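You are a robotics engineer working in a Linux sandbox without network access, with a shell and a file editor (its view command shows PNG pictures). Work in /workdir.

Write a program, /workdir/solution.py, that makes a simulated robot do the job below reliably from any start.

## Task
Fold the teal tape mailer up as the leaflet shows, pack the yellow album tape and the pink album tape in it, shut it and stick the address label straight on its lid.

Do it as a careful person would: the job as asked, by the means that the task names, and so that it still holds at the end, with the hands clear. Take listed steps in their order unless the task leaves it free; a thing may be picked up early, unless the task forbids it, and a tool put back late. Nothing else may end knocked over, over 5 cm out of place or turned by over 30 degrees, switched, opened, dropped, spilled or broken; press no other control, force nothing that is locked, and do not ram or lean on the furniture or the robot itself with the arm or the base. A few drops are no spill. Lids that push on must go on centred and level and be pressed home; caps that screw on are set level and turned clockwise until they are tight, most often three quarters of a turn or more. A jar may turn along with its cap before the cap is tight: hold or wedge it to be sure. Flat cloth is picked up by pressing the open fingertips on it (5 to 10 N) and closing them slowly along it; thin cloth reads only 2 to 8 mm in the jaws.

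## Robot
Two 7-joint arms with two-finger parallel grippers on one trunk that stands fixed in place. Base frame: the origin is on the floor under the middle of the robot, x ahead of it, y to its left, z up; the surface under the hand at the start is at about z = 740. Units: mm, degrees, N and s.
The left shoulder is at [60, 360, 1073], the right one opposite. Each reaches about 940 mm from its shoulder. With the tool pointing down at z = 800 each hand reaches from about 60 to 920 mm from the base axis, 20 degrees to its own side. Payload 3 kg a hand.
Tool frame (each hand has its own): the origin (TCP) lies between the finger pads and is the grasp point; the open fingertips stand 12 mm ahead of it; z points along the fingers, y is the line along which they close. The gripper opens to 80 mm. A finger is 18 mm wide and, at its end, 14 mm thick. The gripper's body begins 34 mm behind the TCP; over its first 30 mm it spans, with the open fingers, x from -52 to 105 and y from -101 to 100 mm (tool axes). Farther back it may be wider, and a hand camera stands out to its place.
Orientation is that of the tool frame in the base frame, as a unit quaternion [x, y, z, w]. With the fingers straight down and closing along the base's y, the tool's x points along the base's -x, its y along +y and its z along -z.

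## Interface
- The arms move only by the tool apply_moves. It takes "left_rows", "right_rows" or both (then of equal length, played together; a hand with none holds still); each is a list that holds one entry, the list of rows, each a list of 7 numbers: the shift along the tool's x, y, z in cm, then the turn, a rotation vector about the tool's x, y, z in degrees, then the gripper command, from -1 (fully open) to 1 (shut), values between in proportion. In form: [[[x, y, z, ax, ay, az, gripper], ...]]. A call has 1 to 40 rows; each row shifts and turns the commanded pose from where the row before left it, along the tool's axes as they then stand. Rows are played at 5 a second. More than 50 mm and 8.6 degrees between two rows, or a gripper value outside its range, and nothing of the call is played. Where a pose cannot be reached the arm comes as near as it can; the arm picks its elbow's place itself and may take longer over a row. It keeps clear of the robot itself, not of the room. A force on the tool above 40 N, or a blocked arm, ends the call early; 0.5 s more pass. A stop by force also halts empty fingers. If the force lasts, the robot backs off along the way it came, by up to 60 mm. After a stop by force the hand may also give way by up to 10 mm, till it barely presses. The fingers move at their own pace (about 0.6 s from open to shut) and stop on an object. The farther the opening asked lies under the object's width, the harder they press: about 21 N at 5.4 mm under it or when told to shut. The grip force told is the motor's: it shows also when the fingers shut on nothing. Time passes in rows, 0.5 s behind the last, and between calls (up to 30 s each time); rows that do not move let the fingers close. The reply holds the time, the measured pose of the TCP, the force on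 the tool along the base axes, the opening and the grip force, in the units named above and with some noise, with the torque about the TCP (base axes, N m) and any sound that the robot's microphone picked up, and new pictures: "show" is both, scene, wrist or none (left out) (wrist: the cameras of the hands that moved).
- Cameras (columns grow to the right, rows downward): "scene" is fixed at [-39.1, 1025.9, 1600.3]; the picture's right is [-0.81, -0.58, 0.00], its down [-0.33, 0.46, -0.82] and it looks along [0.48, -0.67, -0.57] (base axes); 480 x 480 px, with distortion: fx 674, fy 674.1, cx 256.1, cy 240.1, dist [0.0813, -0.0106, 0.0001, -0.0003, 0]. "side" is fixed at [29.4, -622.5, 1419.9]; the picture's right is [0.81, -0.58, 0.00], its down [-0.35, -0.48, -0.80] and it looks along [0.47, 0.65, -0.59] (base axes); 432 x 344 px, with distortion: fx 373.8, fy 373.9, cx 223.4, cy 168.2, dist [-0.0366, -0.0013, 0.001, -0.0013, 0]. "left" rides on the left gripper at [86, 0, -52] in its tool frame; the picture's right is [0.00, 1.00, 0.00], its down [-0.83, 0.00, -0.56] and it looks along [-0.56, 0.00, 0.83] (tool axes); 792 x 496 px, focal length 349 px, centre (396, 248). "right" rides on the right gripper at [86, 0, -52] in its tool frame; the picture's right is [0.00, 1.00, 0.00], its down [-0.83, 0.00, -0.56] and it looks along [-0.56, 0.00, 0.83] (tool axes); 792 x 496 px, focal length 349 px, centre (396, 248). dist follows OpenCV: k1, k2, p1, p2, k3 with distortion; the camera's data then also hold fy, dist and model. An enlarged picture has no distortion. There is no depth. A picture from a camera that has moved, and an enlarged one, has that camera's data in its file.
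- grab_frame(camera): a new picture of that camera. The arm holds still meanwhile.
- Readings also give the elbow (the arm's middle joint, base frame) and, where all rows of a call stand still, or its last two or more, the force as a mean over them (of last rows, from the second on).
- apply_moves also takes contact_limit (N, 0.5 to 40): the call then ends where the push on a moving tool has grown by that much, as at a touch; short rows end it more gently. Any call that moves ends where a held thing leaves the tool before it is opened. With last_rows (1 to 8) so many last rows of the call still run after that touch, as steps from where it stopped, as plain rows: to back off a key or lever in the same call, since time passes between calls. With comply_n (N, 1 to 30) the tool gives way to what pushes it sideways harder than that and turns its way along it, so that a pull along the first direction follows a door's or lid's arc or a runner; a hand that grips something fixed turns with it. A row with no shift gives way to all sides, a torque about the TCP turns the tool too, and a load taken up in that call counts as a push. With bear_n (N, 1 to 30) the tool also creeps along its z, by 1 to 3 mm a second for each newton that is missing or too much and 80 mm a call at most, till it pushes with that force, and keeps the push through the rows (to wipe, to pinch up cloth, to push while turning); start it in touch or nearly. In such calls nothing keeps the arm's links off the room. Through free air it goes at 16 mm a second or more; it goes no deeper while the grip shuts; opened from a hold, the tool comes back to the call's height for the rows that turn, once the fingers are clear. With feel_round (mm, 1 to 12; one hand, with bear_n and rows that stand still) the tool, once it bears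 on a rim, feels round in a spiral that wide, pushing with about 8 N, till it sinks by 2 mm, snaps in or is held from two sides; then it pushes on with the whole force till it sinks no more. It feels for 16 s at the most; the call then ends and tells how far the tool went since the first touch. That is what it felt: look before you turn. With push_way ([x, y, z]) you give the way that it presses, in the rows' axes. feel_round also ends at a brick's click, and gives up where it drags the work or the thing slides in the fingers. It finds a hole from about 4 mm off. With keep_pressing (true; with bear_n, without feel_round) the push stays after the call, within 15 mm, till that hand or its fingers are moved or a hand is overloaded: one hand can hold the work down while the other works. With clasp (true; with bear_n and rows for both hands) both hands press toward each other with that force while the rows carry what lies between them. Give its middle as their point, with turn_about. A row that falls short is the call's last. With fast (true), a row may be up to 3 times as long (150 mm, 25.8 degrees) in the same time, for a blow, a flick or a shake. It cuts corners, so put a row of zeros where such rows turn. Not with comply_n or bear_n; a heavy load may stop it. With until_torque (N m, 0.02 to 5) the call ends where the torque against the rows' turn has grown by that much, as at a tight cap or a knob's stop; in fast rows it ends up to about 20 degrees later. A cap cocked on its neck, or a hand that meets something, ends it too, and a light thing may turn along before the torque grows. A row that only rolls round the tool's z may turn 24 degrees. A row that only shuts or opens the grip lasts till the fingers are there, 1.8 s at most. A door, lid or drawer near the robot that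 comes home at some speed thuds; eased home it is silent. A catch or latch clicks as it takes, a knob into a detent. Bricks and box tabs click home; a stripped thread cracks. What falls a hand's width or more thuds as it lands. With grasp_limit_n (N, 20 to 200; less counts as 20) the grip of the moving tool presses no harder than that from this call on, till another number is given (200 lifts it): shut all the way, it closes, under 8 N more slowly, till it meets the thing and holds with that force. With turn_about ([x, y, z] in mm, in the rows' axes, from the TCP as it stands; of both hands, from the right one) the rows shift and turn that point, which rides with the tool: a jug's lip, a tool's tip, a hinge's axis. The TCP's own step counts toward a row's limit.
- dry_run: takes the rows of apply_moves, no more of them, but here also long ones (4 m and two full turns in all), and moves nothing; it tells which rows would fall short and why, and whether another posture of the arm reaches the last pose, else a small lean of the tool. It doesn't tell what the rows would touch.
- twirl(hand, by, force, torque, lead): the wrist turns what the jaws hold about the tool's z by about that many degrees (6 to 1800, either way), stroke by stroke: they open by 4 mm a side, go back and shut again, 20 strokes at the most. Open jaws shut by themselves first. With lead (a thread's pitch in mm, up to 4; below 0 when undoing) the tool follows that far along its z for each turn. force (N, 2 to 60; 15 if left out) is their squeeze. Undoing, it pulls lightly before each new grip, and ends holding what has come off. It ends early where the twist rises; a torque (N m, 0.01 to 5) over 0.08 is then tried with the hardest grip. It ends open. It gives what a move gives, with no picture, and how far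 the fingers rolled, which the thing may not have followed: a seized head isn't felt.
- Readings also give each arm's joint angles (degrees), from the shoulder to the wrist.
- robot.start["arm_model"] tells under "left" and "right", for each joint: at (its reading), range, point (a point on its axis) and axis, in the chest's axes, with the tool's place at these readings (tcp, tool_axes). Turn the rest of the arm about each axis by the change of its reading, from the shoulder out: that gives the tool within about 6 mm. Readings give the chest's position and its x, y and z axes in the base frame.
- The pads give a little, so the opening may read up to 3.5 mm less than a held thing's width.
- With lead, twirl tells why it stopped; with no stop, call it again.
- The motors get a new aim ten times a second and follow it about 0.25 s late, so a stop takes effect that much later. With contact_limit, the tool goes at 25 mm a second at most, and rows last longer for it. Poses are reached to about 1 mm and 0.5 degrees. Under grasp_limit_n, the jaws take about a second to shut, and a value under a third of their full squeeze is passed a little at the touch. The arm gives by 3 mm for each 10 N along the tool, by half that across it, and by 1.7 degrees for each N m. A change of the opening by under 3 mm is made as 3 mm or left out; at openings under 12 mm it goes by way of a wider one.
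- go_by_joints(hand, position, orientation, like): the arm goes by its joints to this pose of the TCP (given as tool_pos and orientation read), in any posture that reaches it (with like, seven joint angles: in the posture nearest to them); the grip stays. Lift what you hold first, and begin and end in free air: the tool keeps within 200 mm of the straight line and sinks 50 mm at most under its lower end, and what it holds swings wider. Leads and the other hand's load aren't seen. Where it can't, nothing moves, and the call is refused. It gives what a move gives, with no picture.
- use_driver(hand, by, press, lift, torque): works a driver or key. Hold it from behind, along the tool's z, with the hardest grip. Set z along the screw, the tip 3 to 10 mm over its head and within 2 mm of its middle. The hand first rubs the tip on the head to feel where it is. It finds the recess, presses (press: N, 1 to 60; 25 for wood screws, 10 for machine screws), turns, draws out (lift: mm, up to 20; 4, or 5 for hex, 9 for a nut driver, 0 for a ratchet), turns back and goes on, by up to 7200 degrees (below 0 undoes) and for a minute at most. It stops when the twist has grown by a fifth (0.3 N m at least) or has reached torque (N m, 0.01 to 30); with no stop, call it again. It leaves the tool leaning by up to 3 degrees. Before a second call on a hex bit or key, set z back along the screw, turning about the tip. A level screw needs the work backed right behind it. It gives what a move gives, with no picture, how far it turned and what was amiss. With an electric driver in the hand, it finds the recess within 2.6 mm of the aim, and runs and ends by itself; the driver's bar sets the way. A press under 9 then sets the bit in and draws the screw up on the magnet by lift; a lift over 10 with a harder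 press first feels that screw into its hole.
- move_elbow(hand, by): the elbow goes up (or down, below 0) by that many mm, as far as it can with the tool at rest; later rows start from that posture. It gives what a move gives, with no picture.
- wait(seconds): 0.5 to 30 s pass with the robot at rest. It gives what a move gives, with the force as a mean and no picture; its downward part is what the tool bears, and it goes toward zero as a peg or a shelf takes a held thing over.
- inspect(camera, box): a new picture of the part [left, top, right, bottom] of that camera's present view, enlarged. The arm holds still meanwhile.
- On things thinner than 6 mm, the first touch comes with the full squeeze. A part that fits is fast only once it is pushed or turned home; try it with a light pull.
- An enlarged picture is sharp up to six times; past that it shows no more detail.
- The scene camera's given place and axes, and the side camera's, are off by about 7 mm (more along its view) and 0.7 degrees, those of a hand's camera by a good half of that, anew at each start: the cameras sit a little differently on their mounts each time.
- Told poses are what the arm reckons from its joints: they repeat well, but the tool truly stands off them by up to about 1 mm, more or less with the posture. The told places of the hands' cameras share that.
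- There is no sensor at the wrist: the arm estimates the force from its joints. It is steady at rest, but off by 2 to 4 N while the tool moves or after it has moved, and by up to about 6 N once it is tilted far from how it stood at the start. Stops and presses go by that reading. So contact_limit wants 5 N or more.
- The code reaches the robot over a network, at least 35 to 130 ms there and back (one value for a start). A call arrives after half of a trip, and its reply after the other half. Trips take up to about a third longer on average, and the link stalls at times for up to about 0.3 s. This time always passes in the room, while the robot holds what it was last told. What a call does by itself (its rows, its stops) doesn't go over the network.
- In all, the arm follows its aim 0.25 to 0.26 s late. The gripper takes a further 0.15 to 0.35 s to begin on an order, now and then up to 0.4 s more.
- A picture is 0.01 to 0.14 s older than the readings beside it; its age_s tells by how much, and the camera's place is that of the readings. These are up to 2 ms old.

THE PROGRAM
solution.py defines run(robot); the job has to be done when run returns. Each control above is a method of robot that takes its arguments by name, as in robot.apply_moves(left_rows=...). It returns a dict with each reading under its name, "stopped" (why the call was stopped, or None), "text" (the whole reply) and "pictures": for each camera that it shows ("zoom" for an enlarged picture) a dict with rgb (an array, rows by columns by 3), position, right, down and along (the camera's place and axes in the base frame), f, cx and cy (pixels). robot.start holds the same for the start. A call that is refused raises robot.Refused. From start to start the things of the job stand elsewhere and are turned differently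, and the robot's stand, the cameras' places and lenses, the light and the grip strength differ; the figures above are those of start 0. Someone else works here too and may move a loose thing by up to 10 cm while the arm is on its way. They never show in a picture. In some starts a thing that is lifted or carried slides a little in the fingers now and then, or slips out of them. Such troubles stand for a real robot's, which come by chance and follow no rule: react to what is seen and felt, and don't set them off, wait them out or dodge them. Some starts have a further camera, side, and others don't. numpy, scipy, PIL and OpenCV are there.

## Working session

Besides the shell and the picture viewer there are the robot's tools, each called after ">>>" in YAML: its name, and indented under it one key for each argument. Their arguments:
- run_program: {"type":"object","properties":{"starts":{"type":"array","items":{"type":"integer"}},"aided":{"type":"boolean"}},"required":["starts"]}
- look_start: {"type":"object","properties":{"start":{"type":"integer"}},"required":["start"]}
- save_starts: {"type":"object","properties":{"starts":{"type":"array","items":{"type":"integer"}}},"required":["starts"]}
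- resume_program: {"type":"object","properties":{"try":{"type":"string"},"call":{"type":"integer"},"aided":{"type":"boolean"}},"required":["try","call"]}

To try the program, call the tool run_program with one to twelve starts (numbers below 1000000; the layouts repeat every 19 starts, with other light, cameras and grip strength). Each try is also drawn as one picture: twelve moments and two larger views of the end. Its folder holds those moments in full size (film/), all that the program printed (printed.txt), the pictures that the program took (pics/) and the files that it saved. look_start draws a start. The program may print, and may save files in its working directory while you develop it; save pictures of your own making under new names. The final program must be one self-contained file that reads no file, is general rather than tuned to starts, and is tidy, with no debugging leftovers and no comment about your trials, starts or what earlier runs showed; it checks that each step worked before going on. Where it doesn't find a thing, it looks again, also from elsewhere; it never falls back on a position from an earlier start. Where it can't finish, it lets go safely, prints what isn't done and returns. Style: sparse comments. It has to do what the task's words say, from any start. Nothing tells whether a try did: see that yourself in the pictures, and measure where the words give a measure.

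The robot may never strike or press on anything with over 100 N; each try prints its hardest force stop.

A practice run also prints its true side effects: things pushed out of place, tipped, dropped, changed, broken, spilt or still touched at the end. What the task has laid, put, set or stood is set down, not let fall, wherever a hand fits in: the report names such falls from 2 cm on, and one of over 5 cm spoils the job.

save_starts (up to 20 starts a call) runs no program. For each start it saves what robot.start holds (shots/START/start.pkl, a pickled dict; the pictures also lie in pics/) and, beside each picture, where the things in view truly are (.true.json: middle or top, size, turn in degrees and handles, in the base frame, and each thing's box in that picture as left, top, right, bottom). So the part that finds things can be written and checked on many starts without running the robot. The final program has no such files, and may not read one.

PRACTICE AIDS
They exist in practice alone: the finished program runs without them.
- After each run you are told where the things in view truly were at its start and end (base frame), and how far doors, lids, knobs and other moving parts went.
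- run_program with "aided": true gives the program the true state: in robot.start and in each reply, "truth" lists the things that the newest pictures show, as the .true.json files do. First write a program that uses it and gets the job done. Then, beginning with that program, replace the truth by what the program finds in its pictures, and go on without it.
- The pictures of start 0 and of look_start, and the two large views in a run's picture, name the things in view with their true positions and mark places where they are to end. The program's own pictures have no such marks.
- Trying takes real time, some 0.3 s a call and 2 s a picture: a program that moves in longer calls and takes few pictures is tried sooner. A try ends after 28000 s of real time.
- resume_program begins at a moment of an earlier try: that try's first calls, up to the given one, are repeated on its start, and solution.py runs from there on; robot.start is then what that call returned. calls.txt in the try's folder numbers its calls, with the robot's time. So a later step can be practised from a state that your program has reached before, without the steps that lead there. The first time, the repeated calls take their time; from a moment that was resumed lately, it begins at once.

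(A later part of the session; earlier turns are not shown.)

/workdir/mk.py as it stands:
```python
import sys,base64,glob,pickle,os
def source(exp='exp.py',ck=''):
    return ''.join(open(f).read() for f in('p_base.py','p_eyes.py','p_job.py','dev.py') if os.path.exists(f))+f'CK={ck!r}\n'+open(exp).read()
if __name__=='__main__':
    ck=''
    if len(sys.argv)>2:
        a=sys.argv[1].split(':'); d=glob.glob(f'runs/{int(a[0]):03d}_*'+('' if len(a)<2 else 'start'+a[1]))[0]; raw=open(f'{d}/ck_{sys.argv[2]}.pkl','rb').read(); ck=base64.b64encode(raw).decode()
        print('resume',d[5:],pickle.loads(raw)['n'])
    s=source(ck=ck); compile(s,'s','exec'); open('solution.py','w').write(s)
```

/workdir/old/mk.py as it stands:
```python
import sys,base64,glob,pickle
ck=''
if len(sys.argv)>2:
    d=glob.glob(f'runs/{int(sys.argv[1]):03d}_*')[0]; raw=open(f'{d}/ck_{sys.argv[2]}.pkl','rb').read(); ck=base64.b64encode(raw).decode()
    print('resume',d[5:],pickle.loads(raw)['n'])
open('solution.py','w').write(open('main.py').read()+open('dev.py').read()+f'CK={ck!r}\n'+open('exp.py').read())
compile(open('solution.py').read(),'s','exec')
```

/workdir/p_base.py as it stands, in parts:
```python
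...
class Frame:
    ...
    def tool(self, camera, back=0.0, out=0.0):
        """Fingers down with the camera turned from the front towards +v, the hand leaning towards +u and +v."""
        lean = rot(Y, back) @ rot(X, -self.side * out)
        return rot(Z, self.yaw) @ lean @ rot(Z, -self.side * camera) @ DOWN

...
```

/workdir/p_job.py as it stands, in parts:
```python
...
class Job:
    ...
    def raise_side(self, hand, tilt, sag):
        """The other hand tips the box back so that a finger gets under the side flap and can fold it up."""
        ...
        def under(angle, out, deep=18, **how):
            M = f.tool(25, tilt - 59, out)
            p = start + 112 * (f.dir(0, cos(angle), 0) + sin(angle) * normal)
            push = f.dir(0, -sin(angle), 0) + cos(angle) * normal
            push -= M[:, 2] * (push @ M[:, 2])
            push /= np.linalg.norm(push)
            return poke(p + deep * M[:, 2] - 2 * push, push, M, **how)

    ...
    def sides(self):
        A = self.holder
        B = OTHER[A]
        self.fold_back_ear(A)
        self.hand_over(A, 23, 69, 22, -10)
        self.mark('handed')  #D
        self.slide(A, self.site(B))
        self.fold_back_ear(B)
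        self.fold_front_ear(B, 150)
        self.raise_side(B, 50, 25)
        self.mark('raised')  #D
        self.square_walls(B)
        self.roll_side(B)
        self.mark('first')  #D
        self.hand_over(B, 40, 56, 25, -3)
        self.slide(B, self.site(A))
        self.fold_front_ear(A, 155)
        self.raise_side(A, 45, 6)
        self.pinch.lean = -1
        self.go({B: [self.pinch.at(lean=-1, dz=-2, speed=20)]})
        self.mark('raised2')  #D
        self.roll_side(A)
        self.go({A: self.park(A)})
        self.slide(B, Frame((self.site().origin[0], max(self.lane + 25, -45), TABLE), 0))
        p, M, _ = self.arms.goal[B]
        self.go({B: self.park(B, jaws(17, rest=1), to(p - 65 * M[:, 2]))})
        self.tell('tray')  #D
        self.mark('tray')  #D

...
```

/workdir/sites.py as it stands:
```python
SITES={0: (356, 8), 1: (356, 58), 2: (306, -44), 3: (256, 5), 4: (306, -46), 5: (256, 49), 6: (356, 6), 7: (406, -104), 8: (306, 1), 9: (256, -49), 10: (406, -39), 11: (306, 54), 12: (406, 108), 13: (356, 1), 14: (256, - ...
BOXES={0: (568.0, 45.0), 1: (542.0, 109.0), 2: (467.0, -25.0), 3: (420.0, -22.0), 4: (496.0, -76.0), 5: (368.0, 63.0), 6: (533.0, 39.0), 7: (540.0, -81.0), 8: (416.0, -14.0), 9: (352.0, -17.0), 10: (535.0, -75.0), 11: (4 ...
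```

```bash
cd /workdir; cat mock.py
```

```text
import pickle,sys,numpy as np
from geo import *
from lay import things,R2
from mk import source
PICK={0:(776,-370),6:(776,-370),7:(826,-470),10:(826,-420),11:(726,-320),12:(826,-270),13:(776,-370),16:(676,-320),18:(776,-370)}
MAIL={1:(786,435,-90),2:(711,331,-90),7:(797,268,-86),10:(808,342,-90),11:(726,430,-91),12:(796,485,-90),14:(696,285,-90),16:(672,430,-87),17:(715,430,-90)}
def world(s):
    T=things(s)
    if s in PICK: T['pickup leaflet']=dict(name='pickup leaflet',centre=[*PICK[s],873],yaw=90)
    if s in MAIL: T['mailer leaflet']=dict(name='mailer leaflet',centre=[*MAIL[s][:2],873],yaw=MAIL[s][2])
    return T
def obstacles(s):
    T=world(s);O={}
    def put(n,P,t):
        P=np.array(P,float);O[n]=np.c_[P[:,:2]@R2(t['yaw']).T+t['centre'][:2],P[:,2]]
    for n,t in T.items():
        if 'leaflet' in n:
            k=1
            put(n[:6],[(a,k*b,z) for a in(-210,210) for b,z in((-96,740),(-90,740),(70,1005),(96,1005))],t)
            put(n[:4]+'sup',[(a,k*b,z) for a in(-162,162) for b,z in((-96,740),(96,740),(50,960))],t)
        elif n in('label feeder','tape holder') or 'album' in n:
            a,c=t['size'][:2]
            if t['tilt']==90: c=t['size'][2]
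            put(n[:8],boxp((-a/2,a/2),(-c/2,c/2),t['foot_top_z']),t)
    if 'label fe' not in O:
        t=T['address label']; put('label fe',boxp((-60,60),(-20,98),(740,815)),t)
    px,py=T['pickup leaflet']['centre'][:2]
    O['tubes']=boxp((px-320,px-155),(py-280,py-110),(740,838))
    O['stand']=boxp((-100,165),(-450,450),(600,762))
    return O,T
def relieve(K,q,p,M):
    def margin(q): return np.minimum(np.minimum(q-K.rng[:,0],K.rng[:,1]-q),12).sum()
    for _ in range(4):
        if margin(q)>83.9: break
        x,N,P,A=K.fk(q);n=np.linalg.svd(np.r_[np.cross(A,x-P).T/300,A.T])[2][-1]
        c=max((q+2.5*n,q-2.5*n),key=margin)
        if margin(c)<margin(q)+.5: break
        r,e=K.ik(p,M,c,10)
        if e>1e-3: break
        q=r
    return q
class Mock:
    Refused=Exception
    def __init__(s,layout,every=2):
        s.start=pickle.load(open(f'/workdir/shots/{layout}/start.pkl','rb'));s.O,s.T=obstacles(layout);s.start['truth']=list(s.T.values())
        s.K={h:Kin(h,s.start) for h in('left','right')};s.q={h:k.at.copy() for h,k in s.K.items()};s.w={h:80 for h in s.K}
        s.cmd={h:(np.array(s.start[h+'_tool_pos']),R.from_quat(s.start[h+'_orientation']).as_matrix()) for h in s.K}
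        s.t=0;s.log=[];s.every=every;s.tag='';s.extra={};s.layout=layout
    def reply(s):
        r=dict(stopped=None,text='',clock=s.t,truth=s.start['truth'],pictures={})
        for h in s.K:
            p,M=s.cmd[h];r.update({h+'_tool_pos':p,h+'_orientation':R.from_matrix(M).as_quat(),h+'_width':max(s.w[h],2.8),h+'_force':[0,0,0],h+'_joint angles':s.q[h]})
        return r
    def apply_moves(s,**k):
        rows={h:k[h+'_rows'][0] for h in s.K if h+'_rows' in k};n=len(next(iter(rows.values())));worst={}
        def note(key,v,what):
            if v<worst.get(key,(1e9,))[0]: worst[key]=(v,what)
        A={h:arm(s.K[h],s.q[h],s.w[h]) for h in s.K}
        for i in range(n):
            for h,rr in rows.items():
                p,M=s.cmd[h];r=np.array(rr[i]);s.cmd[h]=(p+M@r[:3]*10,M@R.from_rotvec(r[3:6],degrees=True).as_matrix());s.w[h]=40*(1-r[6])
                K=s.K[h];q,e=K.ik(*s.cmd[h],s.q[h],25)
                if e>2e-3:
                    note('reach'+h[0].upper(),-e*300,'');q2,e2=K.ik(*s.cmd[h],np.r_[-50,70,72,135,-85,55,s.q[h][6]],80)
                    if e2<e: q=q2
                else: q=relieve(K,q,*s.cmd[h])
                s.q[h]=q
                d=np.linalg.norm(s.cmd[h][0]-210*s.cmd[h][1][:,2]-K.P[0]*[1,1,0]-[0,0,1073]);note('near'+h[0].upper(),d-306,'')
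                m=np.minimum(s.q[h]-s.K[h].rng[:,0],s.K[h].rng[:,1]-s.q[h]);note(h[0].upper(),m.min()*3,f'j{m.argmin()+1}')
            if i%s.every==0 or i==n-1:
                for h in rows:
                    A[h]=arm(s.K[h],s.q[h],s.w[h])
                    for o,P in {**s.O,**s.extra}.items():
                        c=closest({n_:v for n_,v in A[h].items() if not(n_[0]=='f' and o in('yellow a','pink alb','label fe') and s.free)},{o:P},30)
                        if len(c)>1: note(h[0].upper()+':'+o,c[0],c[1])
                    z=min((v[:,2].min()-740,n_) for n_,v in A[h].items() if n_[0]!='f');note('table'+h[0].upper(),z[0],z[1])
                c=closest(A['left'],A['right'],40)
                if len(c)>1: note('arms',c[0],c[1]+'-'+c[2])
        s.t+=n/5+.6;s.log.append((s.tag,worst));return s.reply()
    free=False
    def go_by_joints(s,hand,position,orientation,like):
        M=R.from_quat(orientation).as_matrix();q,e=s.K[hand].ik(np.array(position),M,like,200);s.q[hand]=q;s.cmd[hand]=(np.array(position),M);s.t+=4
        if e>2e-3: s.log.append(('',{'joints':(-e*300,hand)}))
        return s.reply()
    def move_elbow(s,hand,by): s.q[hand]=lower(s.K[hand],s.q[hand],by);s.t+=2;return s.reply()
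    def wait(s,seconds): s.t+=seconds;return s.reply()
    def __getattr__(s,k): return lambda **kw:s.reply()
def go(layout,src,lim=12):
    g={};exec(src,g);m=Mock(layout);seen={}
    def tell(self,tag,*h):
        seen[tag]=seen.get(tag,0)+1; tag+="'"*(seen[tag]-1)
        if tag.startswith('skew'): m.log.append(('skew',{tag[4:]:(0,'')}))
        m.log[:]=[(t or tag,w) for t,w in m.log]
    g['Job'].tell=tell;g['Job'].mark=lambda *a:None;g['print']=lambda *a,**k:None;g['MOCK']=m
    g['run'](m);out={}
    for t,w in m.log:
        for k,(v,what) in w.items():
            if v<lim and v<out.get((t,k),(1e9,))[0]: out[t,k]=(v,what)
    return layout,m.t,out
if __name__=='__main__':
    from multiprocessing import Pool
    import os
    src=source(sys.argv[1])+os.environ.get('SET','')
    L=[int(a) for a in sys.argv[2:]] or range(19);A={};lim=float(os.environ.get('LIM',8));only=os.environ.get('ONLY','').split()
    with Pool(2) as p:
        for l,t,out in p.starmap(go,[(l,src,lim) for l in L]):
            for (tag,k),(v,what) in out.items():
                if not only or tag.strip("'") in only: A.setdefault(tag,{}).setdefault((k,what),[]).append(f'{l}:{v:.0f}' if v else str(l))
    for tag,d in A.items():
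        print((tag+' | '+'; '.join(f"{k.replace(' ','')} {w} [{' '.join(v) if len(v)<9 else str(len(v))+'x '+v[0]}]" for (k,w),v in d.items()))[:330])
```

```bash
cd /workdir && cat sites.py e_full.py > exp.py; python3 mk.py; time LIM=4 python3 mock.py exp.py | cut -c1-300
```

```text
bent | arms body-body [19x 0]
skew | 0  [10x 0]; 15  [3 17]; -15  [4]; -35  [5 15]; 30  [8]; -25  [9 14]; 40  [16]
lab | nearL  [15x 0:-32]; L j7 [7:2]; L j4 [16:2]
labup | nearL  [14x 0:-19]
labpinch | nearL  [14x 0:-23]
peeled | nearL  [14x 0:-23]; L j4 [16:2]
laid | nearL  [13x 0:-20]; L j6 [12]; L j5 [16]; reachL  [16:-23]
tilt' | nearL  [1:-13 3:-7 5:-28 11:-12 16:-29 17:-12]; R:pickup l6 [3 5 9 14 15 16]; nearR  [15:-7]; reachR  [15:-1]
l100' | nearL  [1:-6 3:0 5:-20 11:-4 16:-22 17:-5]
stuck | L j6 [2:3 12]; reachL  [2:-10 7:-6 12:-89]; nearL  [8:2 16:-21 17:-10]
be | L:labelfe cam [5:1]
be1' | R:pinkalb l5p [5:1]; R:picksup body [15:2]
steady | nearL  [5:1 16:-2]; nearR  [15:1]; L j7 [15]
steady' | nearL  [5:0 16:-2]; reachR  [14:-2 15:-10]; nearR  [15:-12]
off | R:pickup body [7:3]
T138 | R:pickup l6 [8:4]
tilt | nearR  [9:-2 14:-6 15:-7]
l100 | nearR  [9:3 14:-2 15:-2]; R:pickup l7 [15:3]
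labhold | L j6 [12]; reachL  [16:-20]; nearL  [16:-4]; L j2 [16]
away | L j6 [12:0]; reachL  [16:-23]; nearL  [16:-38 17:1]; L j2 [16]
end | reachL  [12:-189]; L j5 [12]
tape | nearR  [14:-5 15:-6]
in | nearR  [14:-5 15:-6]
tape' | nearR  [14:3 15:-14]
in' | nearR  [14:3 15:-14]
scoop | nearR  [15:-3]
pinch | nearR  [15:-3]
stood | nearR  [15:1]
turned | nearR  [15:-34]
be1 | L:labelfe l5p [15:2]
handed | nearR  [15:-20]
be' | nearR  [15:-19]; R:picksup body [15]; R:pinkalb l5p [16:4]
slid'' | nearR  [15:-26]
flat' | nearR  [15:-22]
r90' | nearR  [15:-17]
sq' | nearR  [15:-17]
slid''' | nearR  [15:-19]
tray | nearR  [15:-28]
lean | nearR  [15:-31]
closed | nearR  [15:-3]
real	1m7.994s
user	2m6.061s
sys	0m0.359s
```

```bash
cd /workdir && python3 - <<'E'
s=open('p_job.py').read()
s=s.replace("M = f.tool(25, tilt - 59, out)","M = f.tool(25, tilt - 52, out)")
s=s.replace("self.raise_side(B, 50, 25)","self.raise_side(B, 46, 25)").replace("self.raise_side(A, 45, 6)","self.raise_side(A, 39, 6)")
open('p_job.py','w').write(s)
E
echo 'def rest(j): pass' >> exp.py; LIM=3 python3 mock.py exp.py 1 3 5 9 11 14 15 16 17 | cut -c1-300; echo; SET="ROLE='right'" LIM=3 python3 mock.py exp.py 1 3 5 11 16 17 | cut -c1-300
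```

```text
tilt' | nearL  [1:-15 3:-9 5:-29 11:-14 16:-31 17:-14]; nearR  [15:-7]; reachR  [15:-1]
l100' | nearL  [1:-7 3:-1 5:-21 11:-6 16:-23 17:-6]
be | L:labelfe cam [5:1]
be1' | R:pinkalb l5p [5:1]; R:picksup body [15:2]
tray | R j6 [9:1]; reachR  [9:-7]; nearR  [15:-28]
tilt | nearR  [14:2 15:2]
scoop | nearR  [15:-3]
pinch | nearR  [15:-3]
stood | nearR  [15:1]
turned | nearR  [15:-34]
be1 | L:labelfe l5p [15:2]
handed | nearR  [15:-20]
be' | nearR  [15:-19]; R:picksup body [15]
slid'' | nearR  [15:-26]
flat' | nearR  [15:-22]
r90' | nearR  [15:-17]
sq' | nearR  [15:-17]
slid''' | nearR  [15:-19]

hold | R:pickup l6 [3 17]; R:pickup l5 [16]
slid | R:pickup l6 [3 17]; R:pickup body [16]
lid | R:pickup body [3 16 17]; R:pickup l6 [5 11]
off | R:pickup l6 [3:2 5 11 16:1 17]
tilt' | nearR  [3:-3]
hop | nearL  [5:-25]
scoop | nearL  [5:-36]
pinch | nearL  [5:-36]
stood | nearL  [5:-30]
```

```bash
cd /workdir && cat sites.py e_full.py > exp.py; python3 mk.py
```

```text
(no output)
```

>>> run_program:
  starts: [0,5,15,7]
  aided: true

```text
start 0: the program ran to its end; ended at 189 s after 62 calls; force stops 0; side effects: tape mailer front is still touched; tape mailer left inner is still touched; picture: runs/075_start0/film.png
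truly, at the start (base frame, mm): teal tape mailer middle [568.0, 45.0, 741.0], turned -91.0 degrees; yellow album tape middle [468.0, -349.0, 783.0], turned -136.0 degrees; teal tape mailer inside top [572.0, 45.0, 743.0], turned -91.0 degrees; pink album tape middle [516.0, -400.0, 783.0], turned -136.0 degrees; address label middle [470.0, 382.0, 815.0], turned -85.0 degrees; teal tape mailer left wall top middle [572.0, 198.0, 741.0], turned to 0.0 degrees (shut 90.0, open 0.0); teal tape mailer left outer wall middle [571.0, 164.0, 741.0], turned to -0.0 degrees (shut 90.0, open 0.0); teal tape mailer left inner wall middle [573.0, 231.0, 741.0], turned to 0.0 degrees (shut 90.0, open 0.0); teal tape mailer left back ear middle [657.0, 153.0, 741.0], turned to 0.0 degrees (shut 90.0, open 0.0); teal tape mailer left front ear middle [485.0, 156.0, 741.0], turned to -0.0 degrees (shut 90.0, open 0.0); tape holder middle [492.0, -375.0, 751.0], turned -136.0 degrees; teal tape mailer left lid wing middle [744.0, 140.0, 741.0], turned to 0.0 degrees (shut 90.0, open 0.0); mailer leaflet middle [766.0, 390.0, 873.0], turned -88.0 degrees; teal tape mailer back wall middle [656.0, 43.0, 741.0], turned to -0.0 degrees (shut 90.0, open 0.0); label feeder middle [508.0, 385.0, 777.0], turned -85.0 degrees; teal tape mailer front wall middle [482.0, 47.0, 741.0], turned to 0.0 degrees (shut 90.0, open 0.0)
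truly, at the end (base frame, mm): teal tape mailer middle [459.0, 7.0, 781.0], turned -91.0 degrees; yellow album tape middle [468.0, -349.0, 783.0], turned -136.0 degrees; teal tape mailer inside top [463.0, 7.0, 780.0], turned -91.0 degrees; pink album tape middle [516.0, -400.0, 783.0], turned -136.0 degrees; address label middle [470.0, 382.0, 815.0], turned -85.0 degrees; teal tape mailer right front ear middle [448.0, -77.0, 824.0], turned to 89.5 degrees (shut 90.0, open 0.0); teal tape mailer left inner wall middle [477.0, 190.0, 801.0], turned to 4.3 degrees (shut 90.0, open 0.0); teal tape mailer right inner wall middle [476.0, -74.0, 807.0], turned to 96.7 degrees (shut 90.0, open 0.0); teal tape mailer right wall top middle [492.0, -78.0, 832.0], turned to 82.6 degrees (shut 90.0, open 0.0); teal tape mailer front wall middle [429.0, 8.0, 838.0], turned to 88.7 degrees (shut 90.0, open 0.0); teal tape mailer right outer wall middle [475.0, -81.0, 806.0], turned to 89.6 degrees (shut 90.0, open 0.0); teal tape mailer left wall top middle [470.0, 159.0, 791.0], turned to 5.1 degrees (shut 90.0, open 0.0); teal tape mailer right back ear middle [501.0, -79.0, 788.0], turned to 89.5 degrees (shut 90.0, open 0.0); teal tape mailer left outer wall middle [465.0, 126.0, 785.0], turned to 11.6 degrees (shut 90.0, open 0.0); teal tape mailer left front ear middle [451.0, 94.0, 823.0], turned to 87.3 degrees (shut 90.0, open 0.0); teal tape mailer back wall middle [524.0, 6.0, 773.0], turned to 87.8 degrees (shut 90.0, open 0.0)
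truly, parts that move: teal tape mailer left wall top turns from 90 (shut) to 0 (open) degrees: 0 at the start, 0 to 5.1 on the way, 5.1 at the end; teal tape mailer left outer wall turns from 90 (shut) to 0 (open) degrees: -0 at the start, -0 to 11.6 on the way, 11.6 at the end; teal tape mailer left inner wall turns from 90 (shut) to 0 (open) degrees: 0 at the start, 0 to 4.3 on the way, 4.3 at the end; teal tape mailer left back ear turns from 90 (shut) to 0 (open) degrees: 0 at the start, -0.1 to 130.8 on the way, 73.5 at the end; teal tape mailer left front ear turns from 90 (shut) to 0 (open) degrees: -0 at the start, -0.3 to 153.4 on the way, 87.3 at the end; teal tape mailer left lid wing turns from 90 (shut) to 0 (open) degrees: 0 at the start, -6.4 to 0.9 on the way, -1 at the end; teal tape mailer back wall turns from 90 (shut) to 0 (open) degrees: -0 at the start, -0 to 136.6 on the way, 87.8 at the end; teal tape mailer front wall turns from 90 (shut) to 0 (open) degrees: 0 at the start, -31.4 to 92.4 on the way, 88.7 at the end
FAILED a hand did not get to its place
fail t189 L(-11,196,80.4) F(-1,-1,1) w0.0 R(-8,-57,105.1) F(0,-2,-1) w2.9 box(19,-1,41) y-1 t34 bw=88 lfe=87 liw=4 low=12 lwt=5 riw=97 rwt=83

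start 5: the program ran to its end; ended at 227 s after 74 calls; force stops 0; side effects: tape mailer front is still touched; tape mailer left side is still touched; tape mailer left inner is still touched; picture: runs/075_start5/film.png
truly, at the start (base frame, mm): teal tape mailer middle [368.0, 63.0, 741.0], turned -91.0 degrees; yellow album tape middle [434.0, -268.0, 783.0], turned 147.0 degrees; teal tape mailer inside top [372.0, 63.0, 743.0], turned -91.0 degrees; pink album tape middle [395.0, -326.0, 783.0], turned 147.0 degrees; address label middle [355.0, 348.0, 815.0], turned -74.0 degrees; pickup leaflet middle [676.0, -320.0, 873.0], turned 90.0 degrees; label feeder middle [392.0, 358.0, 777.0], turned -74.0 degrees; tape holder middle [415.0, -297.0, 751.0], turned 147.0 degrees; teal tape mailer left back ear middle [457.0, 171.0, 741.0], turned to 0.0 degrees (shut 90.0, open 0.0); power tube middle [485.0, -457.0, 794.0], turned -90.0 degrees; teal tape mailer left lid wing middle [544.0, 158.0, 741.0], turned to 0.0 degrees (shut 90.0, open 0.0); mailer leaflet middle [633.0, 435.0, 873.0], turned -90.0 degrees; teal tape mailer left inner wall middle [373.0, 249.0, 741.0], turned to 0.0 degrees (shut 90.0, open 0.0); teal tape mailer left wall top middle [372.0, 216.0, 741.0], turned to 0.0 degrees (shut 90.0, open 0.0); teal tape mailer left outer wall middle [371.0, 182.0, 741.0], turned to -0.0 degrees (shut 90.0, open 0.0); preamp tube middle [420.0, -457.0, 780.0], turned -90.0 degrees
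truly, at the end (base frame, mm): teal tape mailer middle [421.0, 49.0, 741.0], turned -90.0 degrees; yellow album tape middle [434.0, -268.0, 783.0], turned 147.0 degrees; teal tape mailer inside top [425.0, 49.0, 743.0], turned -90.0 degrees; pink album tape middle [395.0, -326.0, 783.0], turned 147.0 degrees; address label middle [355.0, 348.0, 815.0], turned -74.0 degrees; teal tape mailer left inner wall middle [421.0, 131.0, 775.0], turned to 109.5 degrees (shut 90.0, open 0.0); teal tape mailer left outer wall middle [421.0, 137.0, 772.0], turned to 90.1 degrees (shut 90.0, open 0.0); teal tape mailer left wall top middle [421.0, 134.0, 804.0], turned to 70.6 degrees (shut 90.0, open 0.0); teal tape mailer left front ear middle [390.0, 134.0, 770.0], turned to 89.6 degrees (shut 90.0, open 0.0); teal tape mailer left back ear middle [454.0, 134.0, 772.0], turned to 89.6 degrees (shut 90.0, open 0.0); teal tape mailer right front ear middle [390.0, -36.0, 770.0], turned to 89.5 degrees (shut 90.0, open 0.0); teal tape mailer right inner wall middle [422.0, -33.0, 773.0], turned to 95.1 degrees (shut 90.0, open 0.0); teal tape mailer right wall top middle [422.0, -36.0, 803.0], turned to 84.2 degrees (shut 90.0, open 0.0); teal tape mailer front wall middle [365.0, 49.0, 772.0], turned to 90.5 degrees (shut 90.0, open 0.0); teal tape mailer right outer wall middle [422.0, -40.0, 772.0], turned to 89.6 degrees (shut 90.0, open 0.0); teal tape mailer right back ear middle [455.0, -36.0, 772.0], turned to 89.5 degrees (shut 90.0, open 0.0)
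truly, parts that move: teal tape mailer left back ear turns from 90 (shut) to 0 (open) degrees: 0 at the start, 0 to 132.3 on the way, 89.6 at the end; teal tape mailer left lid wing turns from 90 (shut) to 0 (open) degrees: 0 at the start, -6.8 to 1.4 on the way, -0.8 at the end; teal tape mailer left inner wall turns from 90 (shut) to 0 (open) degrees: 0 at the start, 0 to 110.2 on the way, 109.5 at the end; teal tape mailer left wall top turns from 90 (shut) to 0 (open) degrees: 0 at the start, 0 to 99.4 on the way, 70.6 at the end; teal tape mailer left outer wall turns from 90 (shut) to 0 (open) degrees: -0 at the start, -0 to 90.4 on the way, 90.1 at the end; teal tape mailer right inner wall turns from 90 (shut) to 0 (open) degrees: 0 at the start, 0 to 111.7 on the way, 95.1 at the end; teal tape mailer left front ear turns from 90 (shut) to 0 (open) degrees: -0 at the start, -0 to 152.6 on the way, 89.6 at the end; teal tape mailer right wall top turns from 90 (shut) to 0 (open) degrees: 0 at the start, 0 to 84.3 on the way, 84.2 at the end
FAILED the tabs of the left wall are not home
fail t227 L(0,85,21.8) F(1,5,-1) w9.3 R(-56,-57,40.2) F(-1,1,2) w3.0 box(0,0,1) y0 t0 liw=110 lwt=71 riw=95 rwt=84

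start 15: the program ran to its end; ended at 406 s after 117 calls; force stops 0; side effects: none; picture: runs/075_start15/film.png
truly, at the start (base frame, mm): teal tape mailer middle [386.0, -57.0, 741.0], turned -97.0 degrees; yellow album tape middle [417.0, -445.0, 783.0], turned 135.0 degrees; teal tape mailer inside top [390.0, -57.0, 743.0], turned -97.0 degrees; pink album tape middle [367.0, -494.0, 783.0], turned 135.0 degrees; address label middle [274.0, 281.0, 815.0], turned -69.0 degrees; pickup leaflet middle [626.0, -470.0, 873.0], turned 90.0 degrees; teal tape mailer left lid wing middle [570.0, 21.0, 741.0], turned to 0.0 degrees (shut 90.0, open 0.0); teal tape mailer left back ear middle [485.0, 42.0, 741.0], turned to 0.0 degrees (shut 90.0, open 0.0); teal tape mailer lid middle [558.0, -78.0, 741.0], turned to -0.0 degrees (shut 90.0, open 0.0); power tube middle [435.0, -607.0, 794.0], turned -90.0 degrees; mailer leaflet middle [595.0, 274.0, 873.0], turned -88.0 degrees; teal tape mailer tuck flap middle [639.0, -88.0, 741.0], turned to -0.0 degrees (shut 90.0, open 0.0); teal tape mailer back wall middle [473.0, -67.0, 741.0], turned to -0.0 degrees (shut 90.0, open 0.0); blue pole magnet middle [765.0, 28.0, 759.0], turned 90.0 degrees; blue pole magnet middle [765.0, 55.0, 759.0], turned 90.0 degrees; red pole magnet middle [765.0, 1.0, 759.0], turned 90.0 degrees
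truly, at the end (base frame, mm): teal tape mailer middle [353.0, -46.0, 741.0], turned -94.0 degrees; yellow album tape middle [352.0, -47.0, 751.0], turned 86.0 degrees; teal tape mailer inside top [357.0, -46.0, 743.0], turned -94.0 degrees; pink album tape middle [367.0, -47.0, 768.0], turned 87.0 degrees; address label middle [348.0, -66.0, 802.0], turned -93.0 degrees; label feeder middle [309.0, 294.0, 777.0], turned -69.0 degrees; teal tape mailer right wall top middle [348.0, -131.0, 803.0], turned to 80.7 degrees (shut 90.0, open 0.0); teal tape mailer left wall top middle [358.0, 39.0, 803.0], turned to 87.9 degrees (shut 90.0, open 0.0); teal tape mailer right outer wall middle [348.0, -135.0, 772.0], turned to 89.6 degrees (shut 90.0, open 0.0); mailer leaflet middle [595.0, 274.0, 873.0], turned -88.0 degrees; teal tape mailer left outer wall middle [358.0, 42.0, 772.0], turned to 89.5 degrees (shut 90.0, open 0.0); tape holder middle [392.0, -470.0, 751.0], turned 135.0 degrees; teal tape mailer right back ear middle [379.0, -133.0, 770.0], turned to 89.5 degrees (shut 90.0, open 0.0); teal tape mailer right inner wall middle [348.0, -127.0, 774.0], turned to 98.6 degrees (shut 90.0, open 0.0); teal tape mailer right lid wing middle [349.0, -121.0, 778.0], turned to 96.1 degrees (shut 90.0, open 0.0); teal tape mailer left front ear middle [326.0, 41.0, 771.0], turned to 89.5 degrees (shut 90.0, open 0.0)
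truly, parts that move: teal tape mailer left lid wing turns from 90 (shut) to 0 (open) degrees: 0 at the start, -8.1 to 163.7 on the way, 95.1 at the end; teal tape mailer left back ear turns from 90 (shut) to 0 (open) degrees: 0 at the start, 0 to 131.2 on the way, 89.5 at the end; teal tape mailer lid turns from 90 (shut) to 0 (open) degrees: -0 at the start, -2.6 to 91.5 on the way, 91.5 at the end; teal tape mailer tuck flap turns from 90 (shut) to 0 (open) degrees: -0 at the start, -1 to 103.1 on the way, 88.1 at the end; teal tape mailer back wall turns from 90 (shut) to 0 (open) degrees: -0 at the start, -0 to 136.9 on the way, 90.9 at the end; teal tape mailer right wall top turns from 90 (shut) to 0 (open) degrees: 0 at the start, 0 to 82.2 on the way, 80.7 at the end; teal tape mailer right inner wall turns from 90 (shut) to 0 (open) degrees: 0 at the start, 0 to 111.8 on the way, 98.6 at the end; teal tape mailer right outer wall turns from 90 (shut) to 0 (open) degrees: -0 at the start, -1.6 to 97.6 on the way, 89.6 at the end
end t406 box(-18,-1,1) y-4 t0 lwt=88 riw=99 rwt=81 ~A(-23,-21,62)y-93t2 ~P(-4,-2,28)y87t0 ~Y(-19,-2,11)y86t0

start 7: the program ran to its end; ended at 182 s after 59 calls; force stops 0; side effects: tape mailer front is still touched; tape mailer right inner is still touched; picture: runs/075_start7/film.png
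truly, at the start (base frame, mm): teal tape mailer middle [540.0, -81.0, 741.0], turned -89.0 degrees; yellow album tape middle [592.0, -388.0, 783.0], turned 167.0 degrees; teal tape mailer inside top [544.0, -81.0, 743.0], turned -89.0 degrees; pink album tape middle [576.0, -456.0, 783.0], turned 167.0 degrees; address label middle [498.0, 280.0, 815.0], turned -104.0 degrees; teal tape mailer left inner wall middle [536.0, 105.0, 741.0], turned to 0.0 degrees (shut 90.0, open 0.0); teal tape mailer left wall top middle [537.0, 72.0, 741.0], turned to 0.0 degrees (shut 90.0, open 0.0); label feeder middle [535.0, 271.0, 777.0], turned -104.0 degrees; tape holder middle [584.0, -422.0, 751.0], turned 167.0 degrees; teal tape mailer left outer wall middle [537.0, 38.0, 741.0], turned to -0.0 degrees (shut 90.0, open 0.0); teal tape mailer left back ear middle [623.0, 31.0, 741.0], turned to 0.0 degrees (shut 90.0, open 0.0); teal tape mailer left front ear middle [452.0, 27.0, 741.0], turned to -0.0 degrees (shut 90.0, open 0.0); preamp tube middle [570.0, -607.0, 780.0], turned -90.0 degrees; power tube middle [635.0, -607.0, 794.0], turned -90.0 degrees; teal tape mailer right inner wall middle [544.0, -267.0, 741.0], turned to 0.0 degrees (shut 90.0, open 0.0); teal tape mailer left lid wing middle [711.0, 23.0, 741.0], turned to 0.0 degrees (shut 90.0, open 0.0)
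truly, at the end (base frame, mm): teal tape mailer middle [496.0, -104.0, 781.0], turned -90.0 degrees; yellow album tape middle [592.0, -388.0, 783.0], turned 167.0 degrees; teal tape mailer inside top [500.0, -103.0, 780.0], turned -90.0 degrees; pink album tape middle [576.0, -456.0, 783.0], turned 167.0 degrees; address label middle [498.0, 280.0, 815.0], turned -104.0 degrees; teal tape mailer left front ear middle [486.0, -19.0, 824.0], turned to 89.5 degrees (shut 90.0, open 0.0); teal tape mailer right inner wall middle [506.0, -288.0, 791.0], turned to 2.4 degrees (shut 90.0, open 0.0); teal tape mailer left inner wall middle [513.0, -22.0, 808.0], turned to 97.9 degrees (shut 90.0, open 0.0); teal tape mailer left wall top middle [530.0, -19.0, 832.0], turned to 81.3 degrees (shut 90.0, open 0.0); teal tape mailer front wall middle [466.0, -104.0, 838.0], turned to 89.0 degrees (shut 90.0, open 0.0); teal tape mailer left outer wall middle [513.0, -15.0, 807.0], turned to 89.6 degrees (shut 90.0, open 0.0); teal tape mailer right wall top middle [502.0, -256.0, 786.0], turned to 2.9 degrees (shut 90.0, open 0.0); teal tape mailer left back ear middle [539.0, -18.0, 788.0], turned to 89.5 degrees (shut 90.0, open 0.0); teal tape mailer right outer wall middle [499.0, -222.0, 783.0], turned to 7.0 degrees (shut 90.0, open 0.0); teal tape mailer right front ear middle [487.0, -190.0, 822.0], turned to 86.6 degrees (shut 90.0, open 0.0); teal tape mailer back wall middle [561.0, -103.0, 773.0], turned to 87.8 degrees (shut 90.0, open 0.0)
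truly, parts that move: teal tape mailer left inner wall turns from 90 (shut) to 0 (open) degrees: 0 at the start, 0 to 113.2 on the way, 97.9 at the end; teal tape mailer left wall top turns from 90 (shut) to 0 (open) degrees: 0 at the start, 0 to 81.3 on the way, 81.3 at the end; teal tape mailer left outer wall turns from 90 (shut) to 0 (open) degrees: -0 at the start, -1.3 to 97.1 on the way, 89.6 at the end; teal tape mailer left back ear turns from 90 (shut) to 0 (open) degrees: 0 at the start, -0.3 to 133.9 on the way, 89.5 at the end; teal tape mailer left front ear turns from 90 (shut) to 0 (open) degrees: -0 at the start, -0 to 140.2 on the way, 89.5 at the end; teal tape mailer right inner wall turns from 90 (shut) to 0 (open) degrees: 0 at the start, 0 to 2.4 on the way, 2.4 at the end; teal tape mailer left lid wing turns from 90 (shut) to 0 (open) degrees: 0 at the start, 0 to 6.1 on the way, 6.1 at the end; teal tape mailer right front ear turns from 90 (shut) to 0 (open) degrees: -0 at the start, -1.9 to 152.2 on the way, 86.6 at the end
FAILED a hand did not get to its place
fail t182 L(-9,56,104.8) F(0,-0,0) w2.9 R(-22,-200,67.8) F(-2,-1,-1) w0.0 box(18,0,41) y0 t34 bw=88 liw=98 lwt=81 rfe=87 riw=2 row=7 rwt=3
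```

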